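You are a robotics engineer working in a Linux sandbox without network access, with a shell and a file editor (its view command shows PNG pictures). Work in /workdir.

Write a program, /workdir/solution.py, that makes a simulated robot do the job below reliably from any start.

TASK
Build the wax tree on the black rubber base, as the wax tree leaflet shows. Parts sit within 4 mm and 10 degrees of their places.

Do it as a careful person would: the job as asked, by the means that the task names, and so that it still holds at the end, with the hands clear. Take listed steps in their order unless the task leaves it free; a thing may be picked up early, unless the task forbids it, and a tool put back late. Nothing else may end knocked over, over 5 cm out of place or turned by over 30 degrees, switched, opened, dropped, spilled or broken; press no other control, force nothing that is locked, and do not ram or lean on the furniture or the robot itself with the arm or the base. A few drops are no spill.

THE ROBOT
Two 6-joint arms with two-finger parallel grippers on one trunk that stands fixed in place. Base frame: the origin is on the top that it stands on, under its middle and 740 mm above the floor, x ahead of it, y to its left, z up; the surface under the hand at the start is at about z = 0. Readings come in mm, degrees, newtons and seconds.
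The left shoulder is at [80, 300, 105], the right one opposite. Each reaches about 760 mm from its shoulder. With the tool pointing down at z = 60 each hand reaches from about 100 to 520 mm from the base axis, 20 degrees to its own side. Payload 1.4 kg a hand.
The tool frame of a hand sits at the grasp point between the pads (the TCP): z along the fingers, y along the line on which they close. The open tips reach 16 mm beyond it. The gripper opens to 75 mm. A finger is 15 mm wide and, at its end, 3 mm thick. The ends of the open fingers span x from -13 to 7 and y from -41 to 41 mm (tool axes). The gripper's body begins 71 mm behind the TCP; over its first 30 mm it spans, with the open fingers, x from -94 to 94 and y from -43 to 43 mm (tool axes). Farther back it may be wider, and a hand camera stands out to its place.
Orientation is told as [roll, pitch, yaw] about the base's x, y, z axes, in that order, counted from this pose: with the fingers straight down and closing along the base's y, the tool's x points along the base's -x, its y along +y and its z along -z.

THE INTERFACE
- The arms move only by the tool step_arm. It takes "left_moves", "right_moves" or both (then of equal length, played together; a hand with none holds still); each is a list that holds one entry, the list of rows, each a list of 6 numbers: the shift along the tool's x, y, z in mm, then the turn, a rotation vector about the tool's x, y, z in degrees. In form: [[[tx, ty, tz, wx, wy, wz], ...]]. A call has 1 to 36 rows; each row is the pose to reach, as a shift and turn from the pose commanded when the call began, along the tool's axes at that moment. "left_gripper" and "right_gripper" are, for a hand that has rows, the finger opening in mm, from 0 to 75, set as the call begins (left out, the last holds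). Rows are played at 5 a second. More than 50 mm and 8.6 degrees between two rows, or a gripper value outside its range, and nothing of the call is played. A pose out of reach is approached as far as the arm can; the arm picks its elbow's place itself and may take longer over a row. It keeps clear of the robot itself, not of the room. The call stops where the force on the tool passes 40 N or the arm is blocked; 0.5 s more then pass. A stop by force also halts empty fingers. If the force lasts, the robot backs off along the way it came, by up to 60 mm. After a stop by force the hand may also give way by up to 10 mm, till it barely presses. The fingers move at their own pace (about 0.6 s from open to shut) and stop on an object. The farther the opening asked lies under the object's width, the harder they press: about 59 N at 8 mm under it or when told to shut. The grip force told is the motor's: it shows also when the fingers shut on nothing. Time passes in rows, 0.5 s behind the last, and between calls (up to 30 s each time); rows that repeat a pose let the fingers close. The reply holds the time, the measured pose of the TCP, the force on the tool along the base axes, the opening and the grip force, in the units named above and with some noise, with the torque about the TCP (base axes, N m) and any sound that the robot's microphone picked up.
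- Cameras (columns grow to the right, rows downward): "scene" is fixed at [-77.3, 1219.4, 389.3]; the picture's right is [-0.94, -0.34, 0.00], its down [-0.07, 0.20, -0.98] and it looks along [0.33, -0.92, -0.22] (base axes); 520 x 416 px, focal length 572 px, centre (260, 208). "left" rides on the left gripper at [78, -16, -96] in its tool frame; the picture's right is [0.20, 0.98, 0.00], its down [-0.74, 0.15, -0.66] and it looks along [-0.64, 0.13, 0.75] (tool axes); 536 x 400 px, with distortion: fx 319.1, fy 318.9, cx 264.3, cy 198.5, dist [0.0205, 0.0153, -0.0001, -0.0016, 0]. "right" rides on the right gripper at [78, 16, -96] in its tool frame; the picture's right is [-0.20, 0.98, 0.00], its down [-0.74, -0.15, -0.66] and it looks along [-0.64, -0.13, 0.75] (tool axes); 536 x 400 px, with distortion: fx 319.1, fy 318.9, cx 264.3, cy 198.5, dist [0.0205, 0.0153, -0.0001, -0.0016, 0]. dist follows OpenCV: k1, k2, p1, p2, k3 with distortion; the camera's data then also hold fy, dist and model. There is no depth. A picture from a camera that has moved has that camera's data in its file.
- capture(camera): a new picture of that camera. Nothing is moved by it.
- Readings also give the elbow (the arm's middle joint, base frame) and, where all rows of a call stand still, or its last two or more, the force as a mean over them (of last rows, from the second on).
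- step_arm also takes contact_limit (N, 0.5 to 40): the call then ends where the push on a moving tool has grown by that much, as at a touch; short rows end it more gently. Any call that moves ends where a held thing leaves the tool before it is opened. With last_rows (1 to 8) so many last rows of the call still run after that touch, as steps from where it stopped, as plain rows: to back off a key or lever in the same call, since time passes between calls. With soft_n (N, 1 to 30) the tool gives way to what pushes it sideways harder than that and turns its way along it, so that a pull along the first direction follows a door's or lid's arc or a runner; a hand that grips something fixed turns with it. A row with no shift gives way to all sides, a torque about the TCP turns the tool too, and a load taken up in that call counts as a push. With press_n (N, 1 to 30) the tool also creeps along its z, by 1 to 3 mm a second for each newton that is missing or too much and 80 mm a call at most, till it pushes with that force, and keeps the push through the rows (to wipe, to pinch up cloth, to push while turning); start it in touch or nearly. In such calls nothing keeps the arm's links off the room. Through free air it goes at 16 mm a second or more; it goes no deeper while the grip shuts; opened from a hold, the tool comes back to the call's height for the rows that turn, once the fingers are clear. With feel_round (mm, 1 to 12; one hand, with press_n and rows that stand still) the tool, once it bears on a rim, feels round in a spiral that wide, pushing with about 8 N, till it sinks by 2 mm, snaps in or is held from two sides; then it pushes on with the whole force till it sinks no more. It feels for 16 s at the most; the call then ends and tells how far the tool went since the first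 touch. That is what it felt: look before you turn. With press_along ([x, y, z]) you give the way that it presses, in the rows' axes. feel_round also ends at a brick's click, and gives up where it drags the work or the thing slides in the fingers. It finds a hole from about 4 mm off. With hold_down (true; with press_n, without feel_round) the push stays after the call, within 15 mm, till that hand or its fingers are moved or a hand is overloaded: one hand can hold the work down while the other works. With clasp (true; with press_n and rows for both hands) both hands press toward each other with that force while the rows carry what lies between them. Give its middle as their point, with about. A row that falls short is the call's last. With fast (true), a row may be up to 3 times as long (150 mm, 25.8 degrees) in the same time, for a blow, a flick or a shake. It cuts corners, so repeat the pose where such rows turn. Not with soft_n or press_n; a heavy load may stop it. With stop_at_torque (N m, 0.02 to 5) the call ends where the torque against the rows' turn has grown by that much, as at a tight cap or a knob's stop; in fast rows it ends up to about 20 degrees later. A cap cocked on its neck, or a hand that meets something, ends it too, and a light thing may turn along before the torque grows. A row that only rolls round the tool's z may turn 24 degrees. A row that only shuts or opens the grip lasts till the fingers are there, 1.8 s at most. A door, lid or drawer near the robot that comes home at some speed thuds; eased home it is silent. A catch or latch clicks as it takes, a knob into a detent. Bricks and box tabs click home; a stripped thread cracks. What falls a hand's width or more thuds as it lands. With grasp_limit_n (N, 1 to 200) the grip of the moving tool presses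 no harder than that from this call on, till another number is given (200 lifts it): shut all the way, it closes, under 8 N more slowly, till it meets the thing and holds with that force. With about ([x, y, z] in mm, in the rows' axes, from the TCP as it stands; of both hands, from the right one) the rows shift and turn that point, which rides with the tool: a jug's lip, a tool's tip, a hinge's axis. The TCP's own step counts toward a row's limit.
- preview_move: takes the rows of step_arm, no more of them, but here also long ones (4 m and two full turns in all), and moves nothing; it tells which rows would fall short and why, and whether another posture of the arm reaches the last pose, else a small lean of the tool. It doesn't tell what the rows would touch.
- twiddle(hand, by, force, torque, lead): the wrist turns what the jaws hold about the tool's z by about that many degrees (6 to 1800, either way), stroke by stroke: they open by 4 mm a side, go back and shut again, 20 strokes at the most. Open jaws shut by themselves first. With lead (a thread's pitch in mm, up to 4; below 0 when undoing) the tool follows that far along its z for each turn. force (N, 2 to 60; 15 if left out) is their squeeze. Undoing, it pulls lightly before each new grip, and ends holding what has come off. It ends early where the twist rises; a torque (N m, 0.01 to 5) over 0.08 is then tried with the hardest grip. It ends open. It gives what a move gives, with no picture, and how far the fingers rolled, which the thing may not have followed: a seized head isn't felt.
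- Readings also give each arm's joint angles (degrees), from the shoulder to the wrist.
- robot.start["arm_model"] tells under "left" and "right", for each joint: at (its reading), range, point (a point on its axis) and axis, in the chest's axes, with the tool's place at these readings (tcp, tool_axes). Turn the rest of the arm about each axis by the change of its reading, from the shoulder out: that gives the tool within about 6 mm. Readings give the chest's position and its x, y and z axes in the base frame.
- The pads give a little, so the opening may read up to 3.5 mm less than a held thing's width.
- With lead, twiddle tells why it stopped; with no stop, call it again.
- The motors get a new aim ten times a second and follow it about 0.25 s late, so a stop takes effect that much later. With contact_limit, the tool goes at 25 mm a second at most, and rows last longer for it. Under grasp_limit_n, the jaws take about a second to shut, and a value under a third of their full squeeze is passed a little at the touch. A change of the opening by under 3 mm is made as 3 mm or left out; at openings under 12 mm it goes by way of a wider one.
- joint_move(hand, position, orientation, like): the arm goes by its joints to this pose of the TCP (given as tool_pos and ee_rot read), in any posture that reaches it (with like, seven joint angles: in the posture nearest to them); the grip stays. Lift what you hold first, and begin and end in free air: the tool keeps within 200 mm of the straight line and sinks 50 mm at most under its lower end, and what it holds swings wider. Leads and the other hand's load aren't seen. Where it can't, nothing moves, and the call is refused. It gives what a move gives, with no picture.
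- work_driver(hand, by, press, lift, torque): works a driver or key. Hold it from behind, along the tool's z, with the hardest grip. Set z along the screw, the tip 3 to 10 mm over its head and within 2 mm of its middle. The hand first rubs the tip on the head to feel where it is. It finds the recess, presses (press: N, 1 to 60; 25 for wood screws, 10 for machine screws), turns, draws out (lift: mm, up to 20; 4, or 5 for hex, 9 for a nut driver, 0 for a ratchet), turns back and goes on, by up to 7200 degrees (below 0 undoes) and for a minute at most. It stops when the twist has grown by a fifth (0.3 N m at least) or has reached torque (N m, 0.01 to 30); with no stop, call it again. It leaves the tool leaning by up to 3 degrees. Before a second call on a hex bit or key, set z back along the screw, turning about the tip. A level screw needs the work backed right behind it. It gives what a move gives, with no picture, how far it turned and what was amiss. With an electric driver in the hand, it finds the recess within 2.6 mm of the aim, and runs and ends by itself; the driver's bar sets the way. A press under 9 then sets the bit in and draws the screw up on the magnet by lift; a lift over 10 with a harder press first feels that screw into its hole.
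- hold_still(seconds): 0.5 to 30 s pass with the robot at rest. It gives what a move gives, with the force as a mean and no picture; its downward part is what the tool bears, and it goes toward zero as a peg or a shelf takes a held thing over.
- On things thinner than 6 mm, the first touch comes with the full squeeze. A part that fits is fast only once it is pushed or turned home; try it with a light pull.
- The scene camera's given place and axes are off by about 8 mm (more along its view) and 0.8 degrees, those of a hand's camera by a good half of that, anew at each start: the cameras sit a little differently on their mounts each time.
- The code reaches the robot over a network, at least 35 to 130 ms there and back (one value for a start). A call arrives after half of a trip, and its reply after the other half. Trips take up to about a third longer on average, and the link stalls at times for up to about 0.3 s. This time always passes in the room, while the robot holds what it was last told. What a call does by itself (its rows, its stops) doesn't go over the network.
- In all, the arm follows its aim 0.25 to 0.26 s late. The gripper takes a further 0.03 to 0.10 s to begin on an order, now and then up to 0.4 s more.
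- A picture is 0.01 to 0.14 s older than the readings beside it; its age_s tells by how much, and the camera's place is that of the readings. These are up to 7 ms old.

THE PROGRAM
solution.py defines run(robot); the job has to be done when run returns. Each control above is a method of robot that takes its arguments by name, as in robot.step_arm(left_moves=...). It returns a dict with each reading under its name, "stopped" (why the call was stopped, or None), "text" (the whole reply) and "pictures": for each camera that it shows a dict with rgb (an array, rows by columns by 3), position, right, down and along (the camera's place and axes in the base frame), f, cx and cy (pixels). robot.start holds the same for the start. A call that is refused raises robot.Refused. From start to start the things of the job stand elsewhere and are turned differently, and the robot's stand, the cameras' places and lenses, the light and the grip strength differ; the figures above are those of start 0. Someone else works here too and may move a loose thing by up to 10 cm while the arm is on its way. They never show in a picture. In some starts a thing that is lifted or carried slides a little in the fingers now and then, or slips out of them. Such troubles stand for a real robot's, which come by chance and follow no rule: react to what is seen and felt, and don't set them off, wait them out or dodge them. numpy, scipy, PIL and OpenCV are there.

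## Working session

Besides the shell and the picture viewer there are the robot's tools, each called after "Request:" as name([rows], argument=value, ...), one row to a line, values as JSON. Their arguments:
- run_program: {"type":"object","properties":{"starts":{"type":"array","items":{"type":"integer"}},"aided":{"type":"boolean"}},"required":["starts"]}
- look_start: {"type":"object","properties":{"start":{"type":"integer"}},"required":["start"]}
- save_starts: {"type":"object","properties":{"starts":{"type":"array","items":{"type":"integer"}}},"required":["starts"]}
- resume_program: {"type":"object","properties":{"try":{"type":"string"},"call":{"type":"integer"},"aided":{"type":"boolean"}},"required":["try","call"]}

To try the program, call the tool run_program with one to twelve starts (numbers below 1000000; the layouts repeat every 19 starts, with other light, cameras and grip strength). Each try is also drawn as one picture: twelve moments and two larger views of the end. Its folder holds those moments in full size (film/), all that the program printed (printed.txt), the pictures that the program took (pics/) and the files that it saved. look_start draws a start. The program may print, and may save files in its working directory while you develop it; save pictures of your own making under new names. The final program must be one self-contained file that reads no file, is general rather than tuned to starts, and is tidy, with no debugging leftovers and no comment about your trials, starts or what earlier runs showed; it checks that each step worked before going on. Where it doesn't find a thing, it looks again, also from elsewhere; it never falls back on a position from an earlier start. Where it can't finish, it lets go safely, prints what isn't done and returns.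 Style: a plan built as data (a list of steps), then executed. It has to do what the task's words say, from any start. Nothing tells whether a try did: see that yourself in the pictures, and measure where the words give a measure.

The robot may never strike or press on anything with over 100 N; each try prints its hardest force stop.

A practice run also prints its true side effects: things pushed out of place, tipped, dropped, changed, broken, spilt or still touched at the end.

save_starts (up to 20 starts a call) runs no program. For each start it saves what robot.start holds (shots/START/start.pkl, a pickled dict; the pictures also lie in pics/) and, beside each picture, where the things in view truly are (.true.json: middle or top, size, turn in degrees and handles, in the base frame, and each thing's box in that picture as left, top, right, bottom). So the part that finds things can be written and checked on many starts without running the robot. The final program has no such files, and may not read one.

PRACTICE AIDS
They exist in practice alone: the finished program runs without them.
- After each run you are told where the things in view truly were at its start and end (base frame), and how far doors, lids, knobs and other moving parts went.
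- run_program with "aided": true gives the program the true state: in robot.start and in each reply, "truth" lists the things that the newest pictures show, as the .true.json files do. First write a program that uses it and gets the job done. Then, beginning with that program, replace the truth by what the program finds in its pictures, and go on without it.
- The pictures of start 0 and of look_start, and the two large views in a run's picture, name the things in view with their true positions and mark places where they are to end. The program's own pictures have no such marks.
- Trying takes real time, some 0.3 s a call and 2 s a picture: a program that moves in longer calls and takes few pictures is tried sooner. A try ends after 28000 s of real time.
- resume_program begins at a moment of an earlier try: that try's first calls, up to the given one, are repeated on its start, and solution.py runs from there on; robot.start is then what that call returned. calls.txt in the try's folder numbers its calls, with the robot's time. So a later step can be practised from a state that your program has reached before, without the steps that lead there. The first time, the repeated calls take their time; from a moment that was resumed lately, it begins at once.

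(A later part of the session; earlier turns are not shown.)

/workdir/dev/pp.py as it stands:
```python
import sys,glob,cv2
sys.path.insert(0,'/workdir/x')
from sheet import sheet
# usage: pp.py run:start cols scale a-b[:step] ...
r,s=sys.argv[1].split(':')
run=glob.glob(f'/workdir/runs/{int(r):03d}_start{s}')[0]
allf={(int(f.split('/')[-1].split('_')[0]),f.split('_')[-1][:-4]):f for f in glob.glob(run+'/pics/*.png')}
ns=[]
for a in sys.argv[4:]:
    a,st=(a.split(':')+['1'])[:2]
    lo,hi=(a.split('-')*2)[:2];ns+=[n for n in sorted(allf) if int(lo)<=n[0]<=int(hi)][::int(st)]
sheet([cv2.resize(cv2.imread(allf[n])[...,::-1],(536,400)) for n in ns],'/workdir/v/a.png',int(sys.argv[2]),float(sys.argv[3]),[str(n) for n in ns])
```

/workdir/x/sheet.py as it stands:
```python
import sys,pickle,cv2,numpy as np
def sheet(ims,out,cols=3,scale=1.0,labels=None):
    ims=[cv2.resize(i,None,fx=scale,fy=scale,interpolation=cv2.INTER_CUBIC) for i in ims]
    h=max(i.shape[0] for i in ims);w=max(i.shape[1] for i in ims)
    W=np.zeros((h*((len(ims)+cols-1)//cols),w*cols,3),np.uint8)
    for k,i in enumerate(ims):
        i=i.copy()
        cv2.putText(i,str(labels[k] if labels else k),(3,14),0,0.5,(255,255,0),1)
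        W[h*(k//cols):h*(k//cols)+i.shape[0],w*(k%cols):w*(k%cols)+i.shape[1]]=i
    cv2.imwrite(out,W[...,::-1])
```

```bash
cd /workdir; awk '$2>380 && $2<1050' runs/071_start156/calls.txt | awk '{printf "%s:%s:%s ", $1,$2,substr($4,1,4)} END {print ""}' | fold -w 220; cat dev/util.py
```

```text
296:380.7:step 297:384.5:step 298:386.4:step 299:388.0:step 300:392.0:step 301:392.0:capt 302:393.8:step 303:393.9:capt 304:395.4:step 305:395.5:capt 306:397.1:step 307:397.1:capt 308:399.1:step 309:399.1:capt 310:401.6:
step 311:401.6:capt 312:401.7:capt 313:405.1:step 314:407.1:step 315:407.1:capt 316:410.2:step 317:413.9:step 318:418.4:step 319:418.4:capt 320:418.6:capt 321:420.4:step 322:420.4:capt 323:420.6:capt 324:422.2:step 325:4
22.2:capt 326:422.4:capt 327:423.4:step 328:423.4:capt 329:423.6:capt 330:425.2:step 331:425.2:capt 332:425.4:capt 333:426.4:step 334:427.6:step 335:427.6:capt 336:427.7:capt 337:429.9:step 338:430.0:capt 339:430.1:capt 
340:435.0:step 341:438.6:step 342:440.5:step 343:442.5:step 344:445.6:step 345:445.7:capt 346:447.5:step 347:447.5:capt 348:449.1:step 349:449.1:capt 350:450.1:step 351:450.2:capt 352:451.9:step 353:452.0:capt 354:454.4:
step 355:454.4:capt 356:454.5:capt 357:456.1:step 358:456.9:join 359:457.6:join 360:458.6:step 361:459.3:join 362:459.4:capt 363:461.1:join 364:461.1:capt 365:464.1:step 366:464.2:capt 367:468.2:step 368:468.2:capt 369:4
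88.9:step 370:491.3:step 371:494.2:step 372:499.0:step 373:501.1:step 374:501.2:capt 375:502.0:join 376:502.1:capt 377:502.9:join 378:502.9:capt 379:514.1:step 380:519.5:step 381:521.4:step 382:527.6:step 383:527.6:capt 
384:528.5:join 385:528.5:capt 386:529.5:join 387:529.5:capt 388:534.9:step 389:535.0:capt 390:538.2:step 391:538.3:capt 392:543.6:step 393:543.6:capt 394:562.7:step 395:562.7:capt 396:564.5:step 397:564.5:capt 398:567.5:
step 399:567.5:capt 400:569.1:step 401:569.1:capt 402:570.7:step 403:570.7:capt 404:573.1:step 405:573.2:capt 406:577.7:step 407:581.4:step 408:581.5:capt 409:583.7:step 410:584.6:step 411:585.8:step 412:588.1:step 413:5
88.1:capt 414:595.5:step 415:595.6:capt 416:597.4:step 417:597.4:capt 418:599.9:step 419:600.0:capt 420:601.6:step 421:601.6:capt 422:603.7:step 423:603.8:capt 424:606.2:step 425:606.2:capt 426:607.9:step 427:607.9:capt 
428:610.1:step 429:611.0:step 430:612.2:step 431:614.5:step 432:614.6:capt 433:625.4:step 434:630.5:step 435:630.6:capt 436:632.4:step 437:632.4:capt 438:635.1:step 439:635.2:capt 440:636.8:step 441:636.8:capt 442:638.4:
step 443:638.4:capt 444:640.0:step 445:640.0:capt 446:641.6:step 447:641.7:capt 448:643.2:step 449:643.3:capt 450:644.9:step 451:646.4:step 452:646.5:capt 453:648.9:step 454:648.9:capt 455:649.9:step 456:650.6:join 457:6
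50.7:capt 458:651.5:join 459:651.5:capt 460:653.2:step 461:653.3:capt 462:655.5:step 463:656.4:step 464:657.6:step 465:659.9:step 466:660.0:capt 467:670.4:step 468:675.4:step 469:675.4:capt 470:677.2:step 471:677.3:capt 
472:679.8:step 473:679.9:capt 474:681.5:step 475:681.5:capt 476:683.6:step 477:683.6:capt 478:686.0:step 479:686.1:capt 480:687.9:step 481:687.9:capt 482:690.1:step 483:691.6:step 484:693.1:step 485:695.5:step 486:695.5:
capt 487:706.1:step 488:711.1:step 489:711.1:capt 490:712.7:step 491:712.8:capt 492:715.2:step 493:715.3:capt 494:716.9:step 495:716.9:capt 496:718.5:step 497:718.5:capt 498:720.1:step 499:720.1:capt 500:721.7:step 501:7
21.8:capt 502:723.3:step 503:723.4:capt 504:725.0:step 505:726.7:step 506:726.7:capt 507:729.1:step 508:729.2:capt 509:730.2:step 510:730.9:join 511:731.0:capt 512:731.7:join 513:731.8:capt 514:733.5:step 515:733.5:capt 
516:735.7:step 517:736.6:step 518:737.6:step 519:739.9:step 520:740.0:capt 521:750.3:step 522:755.1:step 523:755.1:capt 524:756.9:step 525:757.0:capt 526:759.5:step 527:759.6:capt 528:761.2:step 529:761.2:capt 530:763.3:
step 531:763.3:capt 532:765.7:step 533:765.8:capt 534:767.6:step 535:767.7:capt 536:769.9:step 537:771.0:step 538:772.1:step 539:774.5:step 540:774.5:capt 541:784.8:step 542:789.7:step 543:789.8:capt 544:791.3:step 545:7
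91.4:capt 546:793.9:step 547:793.9:capt 548:795.5:step 549:795.5:capt 550:797.1:step 551:797.1:capt 552:798.7:step 553:798.8:capt 554:800.3:step 555:800.4:capt 556:802.0:step 557:802.0:capt 558:803.6:step 559:805.1:step 
560:805.1:capt 561:807.5:step 562:807.6:capt 563:808.6:step 564:809.3:join 565:809.4:capt 566:810.1:join 567:810.2:capt 568:811.9:step 569:811.9:capt 570:814.1:step 571:815.0:step 572:816.1:step 573:818.5:step 574:818.5:
capt 575:825.2:step 576:825.2:capt 577:827.0:step 578:827.1:capt 579:829.7:step 580:829.7:capt 581:831.3:step 582:831.4:capt 583:832.9:step 584:833.0:capt 585:834.5:step 586:834.6:capt 587:836.3:step 588:836.3:capt 589:8
37.9:step 590:837.9:capt 591:839.5:step 592:841.0:step 593:841.1:capt 594:843.5:step 595:843.5:capt 596:844.5:step 597:845.2:join 598:845.3:capt 599:846.0:join 600:846.1:capt 601:847.8:step 602:847.8:capt 603:849.8:step 
604:850.7:step 605:851.9:step 606:854.2:step 607:854.3:capt 608:861.7:step 609:861.8:capt 610:863.5:step 611:863.6:capt 612:866.0:step 613:866.0:capt 614:867.6:step 615:867.6:capt 616:869.2:step 617:869.3:capt 618:870.9:
step 619:870.9:capt 620:872.5:step 621:872.5:capt 622:874.1:step 623:874.1:capt 624:875.7:step 625:877.2:step 626:877.3:capt 627:879.7:step 628:879.7:capt 629:880.7:step 630:881.5:join 631:881.5:capt 632:882.3:join 633:8
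82.3:capt 634:885.2:step 635:887.5:step 636:887.6:capt 637:889.8:step 638:890.7:step 639:891.8:step 640:894.2:step 641:894.2:capt 642:904.9:step 643:909.7:step 644:909.7:capt 645:911.5:step 646:911.5:capt 647:914.1:step 
648:914.1:capt 649:915.7:step 650:915.8:capt 651:917.1:step 652:917.2:capt 653:919.6:step 654:919.6:capt 655:922.0:step 656:922.0:capt 657:924.2:step 658:925.7:step 659:926.8:step 660:929.2:step 661:929.2:capt 662:939.5:
step 663:944.7:step 664:944.7:capt 665:946.5:step 666:946.6:capt 667:949.1:step 668:949.1:capt 669:950.7:step 670:950.7:capt 671:952.3:step 672:952.4:capt 673:954.0:step 674:954.0:capt 675:955.6:step 676:955.6:capt 677:9
57.2:step 678:957.2:capt 679:958.8:step 680:960.3:step 681:960.4:capt 682:962.8:step 683:962.8:capt 684:963.8:step 685:964.5:join 686:964.6:capt 687:965.4:join 688:965.4:capt 689:967.1:step 690:967.1:capt 691:969.3:step 
692:970.3:step 693:971.4:step 694:973.8:step 695:973.8:capt 696:980.5:step 697:980.6:capt 698:982.4:step 699:982.4:capt 700:985.1:step 701:985.2:capt 702:986.8:step 703:986.8:capt 704:988.4:step 705:988.5:capt 706:990.0:
step 707:990.1:capt 708:991.6:step 709:991.7:capt 710:993.3:step 711:993.3:capt 712:994.9:step 713:996.4:step 714:996.5:capt 715:998.9:step 716:998.9:capt 717:999.9:step 718:1000.6:join 719:1000.7:capt 720:1001.5:join 72
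1:1001.5:capt 722:1003.2:step 723:1003.2:capt 724:1005.4:step 725:1006.8:step 726:1008.0:step 727:1010.3:step 728:1010.4:capt 729:1016.3:step 730:1016.4:capt 731:1020.6:step 732:1020.7:capt 733:1025.2:join 734:1025.2:cap
t 735:1026.0:join 736:1026.1:capt 737:1030.8:join 738:1030.8:capt 739:1031.6:join 740:1031.7:capt 741:1036.5:join 742:1036.5:capt 743:1037.3:join 744:1037.4:capt 745:1042.5:step 746:1047.7:step 747:1047.7:capt 748:1049.5
:step 749:1049.5:capt 
import sys,pickle,time,re
sys.path.insert(0,'/workdir/x');sys.path.insert(0,'/workdir/dev')
import wax
from wax import *
from sheet import sheet
np.set_printoptions(precision=2,suppress=True,linewidth=200)
def overlay(W,arm,pic,sc=2,gamma=.8):
    im=cv2.resize((255*(pic.rgb.clip(0,255)/255)**gamma).astype(np.uint8),None,fx=sc,fy=sc,interpolation=cv2.INTER_CUBIC)
    hands,things=W.solids(arm)
    for t,s in list(things.items())+[(None,h) for h in hands]:
        P,N=pic.contour(s,W.hiding(arm,t) if t else [])
        c=(255,128,0) if t is None else (255,0,255) if t.misses else (0,255,255) if t.proven else (255,255,255)
        for u in((pic.pixels(carry(s.pose,P))+.5)*sc).astype(int): im[u[1],u[0]]=c;im[u[1],u[0]-1]=c
    return im[::-1,::-1].copy()
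def desc(t):
    T=t.place();return f"{t.name}({T[0,3]:.1f},{T[1,3]:.1f},{T[2,3]:.1f} y{heading(T[:3,0]):.0f} l{lean(T):.1f} e{len(t.sights)} m{len(t.misses)})"
class Rec:
    """robot proxy that counts calls and logs replies"""
    def __init__(s,robot):
        s._r=robot;s.start=robot.start;s.Refused=robot.Refused;s.n=0;s.last=robot.start;s.log=[];s.t0=time.time();s.truth=None;s.where={}
    def __getattr__(s,name):
        if name.startswith('_'): raise AttributeError(name)
        def f(**k):
            s.n+=1;r=getattr(s._r,name)(**k)
            if name!='capture': s.last=r
            else: s.truth=r.get('truth')
            ex={a:b for a,b in r.items() if not a.startswith(('left','right','chest','truth','pictures','text','time_s')) and b}
            if ex: print('   !!',s.n,name,ex)
            tx=[l for l in r['text'].splitlines() if not l.startswith(('left_','right_','chest','time_s','truth'))]
            key=re.sub(r'[-0-9.]','',str(tx)[:150])
            if tx and name=='step_arm' and (key not in s.where or 'short' in key): print('   !!',s.n,str(tx)[:400]);s.where[key]=1
            for t in r.get('truth') or []:
                if 'base' in t['name'] or 'board' in t['name']:
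                    p=np.array(t['centre']);q=s.where.get(t['name'],p)
                    if norm(p-q)>1.9: print('   !! moved',s.n,t['name'],q,p)
                    s.where[t['name']]=p
            return r
        return f
    def __getstate__(s): return {'n':s.n}
def snap(W,arm,tag):
    cv2.imwrite(f'o_{W.robot.n:04d}_{arm.side[0]}_{tag}.jpg',overlay(W,arm,W.lastpic)[...,::-1],[1,92])
_cap=World.capture
def cap(s,arm):
    World.lastpic=_cap(s,arm);return World.lastpic
World.capture=cap
def save(W,extra=None):
    pickle.dump((W,extra),open(f'ck_{W.robot.n}.pkl','wb'));print('CHECKPOINT',W.robot.n)
class _Any(tuple):
    def __new__(c,*a): return tuple.__new__(c,a)
class _U(pickle.Unpickler):
    def find_class(s,m,n): return _Any if n=='Step' else super().find_class(m,n)
def unpickle(path):
    W,extra=_U(open(path,'rb')).load();W.plan=wax.PLAN;W.__dict__.setdefault('touch_ups',Counter());W.__dict__.setdefault('dead_ends',Counter());W.__dict__.setdefault('sweeps',Counter());W.ground.__dict__.setdefault('end',370);W.__dict__.setdefault('detours',Counter());W.__dict__.setdefault('reopened',set());[(a.__dict__.setdefault('trail',[]),a.__dict__.setdefault('strays',np.zeros(6))) for a in W.arms];W.arms[0].mate,W.arms[1].mate=W.arms[::-1];return W,extra
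def load(path,R):
    W,extra=unpickle(path);R.n=W.robot.n;W.robot=R
    for a in W.arms: a.robot=R
    return W,extra
def tree(W):
    o=[]
    for st in PLAN:
        sit=sorted(W.sitting(st).items(),key=lambda p:heading(p[1].pose[:3,3]))
        if sit: o.append(st.part[:2]+' '+' '.join((lambda f:f"{f.twist:+.0f}/{f.tilt:.0f}"+(f"(b{f.beside:.1f} h{f.height:.1f})" if max(f.beside,abs(f.height))>1.5 else ''))(seat.offset(t))+'?'*len(t.misses) for t,seat in sit))
    print('TREE',' | '.join(o))
def instrument(R,every=True):
    ol=World.look;oln=World.learn;ot=World.track;notes=[]
    def learn(s,rates,fit,floor):
        o=oln(s,rates,fit,floor);notes.append(f'{fit.share:.2f}/{fit.count}/{o[1]:.0f}');return o
    def track(s,p,arm,t,*a):
        M,H=t.seen_from(arm.camera);sg=np.sqrt(np.linalg.eigvalsh((H@s.belief.spread@H.T)[:2,:2])[-1])
        n=len(notes);r=ot(s,p,arm,t,*a)
        if len(notes)>n and t.kind.foot and sg>5: notes[-1]+=f'~{sg:.0f}'
        if len(notes)>n: notes[-1]=t.name[:2]+('*' if t.parent and not isinstance(t.parent,Thing) else '')+notes[-1]
        elif r is False: notes.append(t.name[:2]+'MISS')
        return r
    def look(s,arm,explore=False,steady=()):
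        notes.clear();before=list(s.things);seen=ol(s,arm,explore,steady)
        o=f"{R.n} t{R.last['time_s']} look {arm.side[0]} "+' '.join(notes)
        new=[desc(t) for t in s.things if t not in before];lost=[desc(t) for t in before if t not in s.things]
        if new:o+=f' NEW {new}'
        if lost:o+=f' LOST {lost}'
        print(o)
        f=getattr(World,'focus',None)
        if f and f[0] in s.things:
            t,seat=f;M,H=t.seen_from(seat.parent);print('      in seat',six_of(inv(seat.place())@t.place()),'sd',np.sqrt(np.diag(H@s.belief.spread@H.T))[:3],'on',six_of(seat.parent.place()) if seat.parent else '')
        if every: snap(s,arm,'')
        back=inv(arm.camera.place())
        pickle.dump(dict(n=R.n,truth=R.truth,side=arm.side,cam=arm.camera.place(),tools=[(back@a.tool.place(),a.opening) for a in s.arms],things=[(t.name,back@t.place(),seen.get(t),len(t.misses)) for t in s.things]),open('looks.pkl','ab'))
        return seen
    World.look=look;World.learn=learn;World.track=track
    on=Arm.nudge;og=Arm.glide;ogr=Arm.grip;op=Arm.play;om=Arm.mend;osk=Arm.sink;opr=Arm.press;oput=Fitter.put
    def nudge(a,c):
        q=a.joints;tag[0]='nudge';on(a,c);print('      nudge',c,'got',a.joints-q)
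    def glide(a,g,*b,**k):
        tag[0]='glide'
        try: og(a,g,*b,**k)
        finally: print('      glide',a.side,g.round(),'err',a.joints-g,a.tool.place()[:3,3].round(),'F',a.force)
    def mend(a,g,r):
        print('      error',r@(g-a.joints));return om(a,g,r)
    def grip(a,*b,**k):
        tag[0]='grip';ogr(a,*b,**k);print('      grip',b,a.opening,R.last[a.side+'_gripper_force'])
    def sink(a,p,d):
        q=a.joints;tag[0]='sink';osk(a,p,d);print(f'      SINK {d:.1f}',a.joints-q,'F',a.force)
    def press(a,g,p,f):
        q=a.joints;tag[0]='press';opr(a,g,p,f);print('      PRESS',f,g-q,'got',a.joints-q,'F',R.log[-2]['F'])
    def play(a,rows,*b,**k):
        e=dict(n=R.n,side=a.side,tag=tag[0],q0=a.joints,aim0=a.aim,rows=np.vstack(rows),held=a.held and a.held.name)
        op(a,rows,*b,**k);e.update(q1=a.joints,F=a.force);R.log.append(e);pickle.dump(e,open('moves.pkl','ab'))
    def put(s,arm,seat,*b):
        World.focus=(arm.held,seat)
        try: return oput(s,arm,seat,*b)
        finally: World.focus=None
    opick=Fitter.approach;oadv=Builder.advance
    def pick(s,arm,t,g,w,*a):
        print('PICK',R.n,arm.side,desc(t),'width',w,'tilt %.0f'%((180-lean(g))*-np.sign(g[2,0])));opick(s,arm,t,g,w,*a)
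    def advance(s,step):
        save(s);tree(s)
        return oadv(s,step)
    ost=Fitter.straighten
    def straighten(s,arm,t,g,w,seat):
        print('STRAIGHTEN',R.n,t.name,np.array(seat.offset(t)))
        World.focus=(t,seat)
        try: ost(s,arm,t,g,w,seat)
        finally: World.focus=None;print('STRAIGHTENED',R.n,t.name,np.array(seat.offset(t)))
    Fitter.straighten=straighten
    ors=World.respin
    def respin(s,p,t,*a):
        q=t.pose;r=ors(s,p,t,*a)
        if r: print('RESPIN',R.n,t.name,six_of(inv(q)@t.pose)[3:])
        return r
    World.respin=respin
    opk=Fitter.pick
    def pk(s,arm,t,g,w): opk(s,arm,t,g,w);print('in hand',six_of(t.pose@g))
    Fitter.pick=pk
    och=Builder.choose
    def choose(s,*a):
        t=time.time();r=och(s,*a);print('choose cost %.0f'%r.cost,'relay' if r.seat and not r.seat.parent else '','%.1f s'%(time.time()-t));return r
    Builder.choose=choose
    osw=Fitter.sweep
    def sweep(s,t):
        t0=time.time();b=min(s.strokes(t),key=lambda k:k[0],default=None)
        print('   !! SWEEP',R.n,desc(t),b and (round(b[0]) if b[0]<1e9 else 'inf',b[1].side,b[2][:3,3].round(),b[3][:3,3].round(),round(180-lean(b[2]))),'%.1f s'%(time.time()-t0))
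        return osw(s,t)
    Fitter.sweep=sweep
    Fitter.approach=pick;Builder.advance=advance
    tag=[''];Arm.nudge=nudge;Arm.glide=glide;Arm.grip=grip;Arm.play=play;Arm.mend=mend;Arm.sink=sink;Arm.press=press;Fitter.put=put
def records(path):
    f=open(path,'rb')
    while True:
        try: yield pickle.load(f)
        except EOFError: return
```

```bash
cd /workdir/dev; awk '$4=="capture"{n++; if($1>=395 && $1<=490) printf "%s:%d ", $1, n}' ../runs/071_start156/calls.txt; echo; ls ../runs/071_start156/pics | sed -n 380,400p
```

```text
395:194 397:195 399:196 401:197 403:198 405:199 408:200 413:201 415:202 417:203 419:204 421:205 423:206 425:207 427:208 432:209 435:210 437:211 439:212 441:213 443:214 445:215 447:216 449:217 452:218 454:219 457:220 459:221 461:222 466:223 469:224 471:225 473:226 475:227 477:228 479:229 481:230 486:231 489:232 
1282_left.png
1284_left.json
1284_left.png
1286_left.json
1286_left.png
1288_left.json
1288_left.png
1289_left.json
1289_left.png
128_left.json
128_left.png
1292_left.json
1292_left.png
1296_left.json
1296_left.png
1297_right.json
1297_right.png
1299_left.json
1299_left.png
1300_right.json
1300_right.png
```

```bash
cd /workdir/dev; python pp.py 71:156 4 0.75 405 408 413 419 421 423 425 427 432 437 449 452 454 461 466 473
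```

```text
(no output)
```

View /workdir/v/a.png

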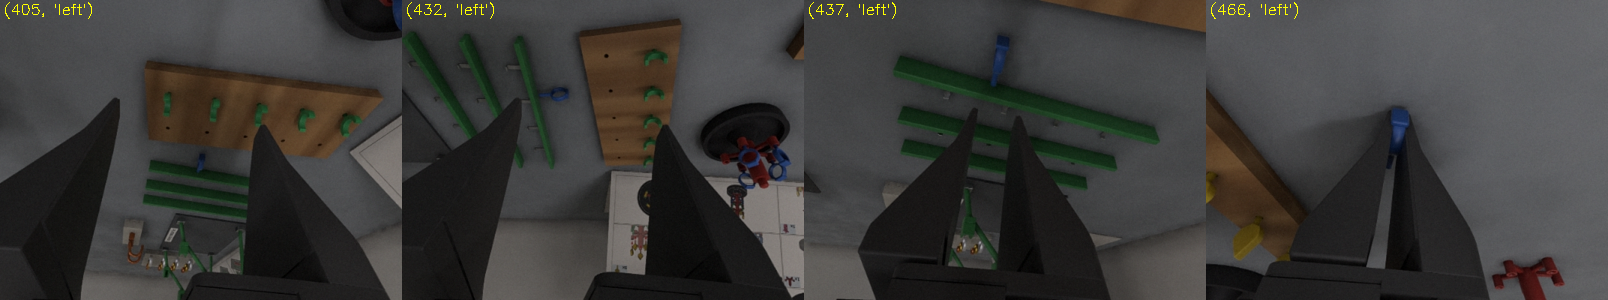

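```bash
cd /workdir/dev; python pp.py 71:156 6 0.55 430-545
```

```text
(no output)
```

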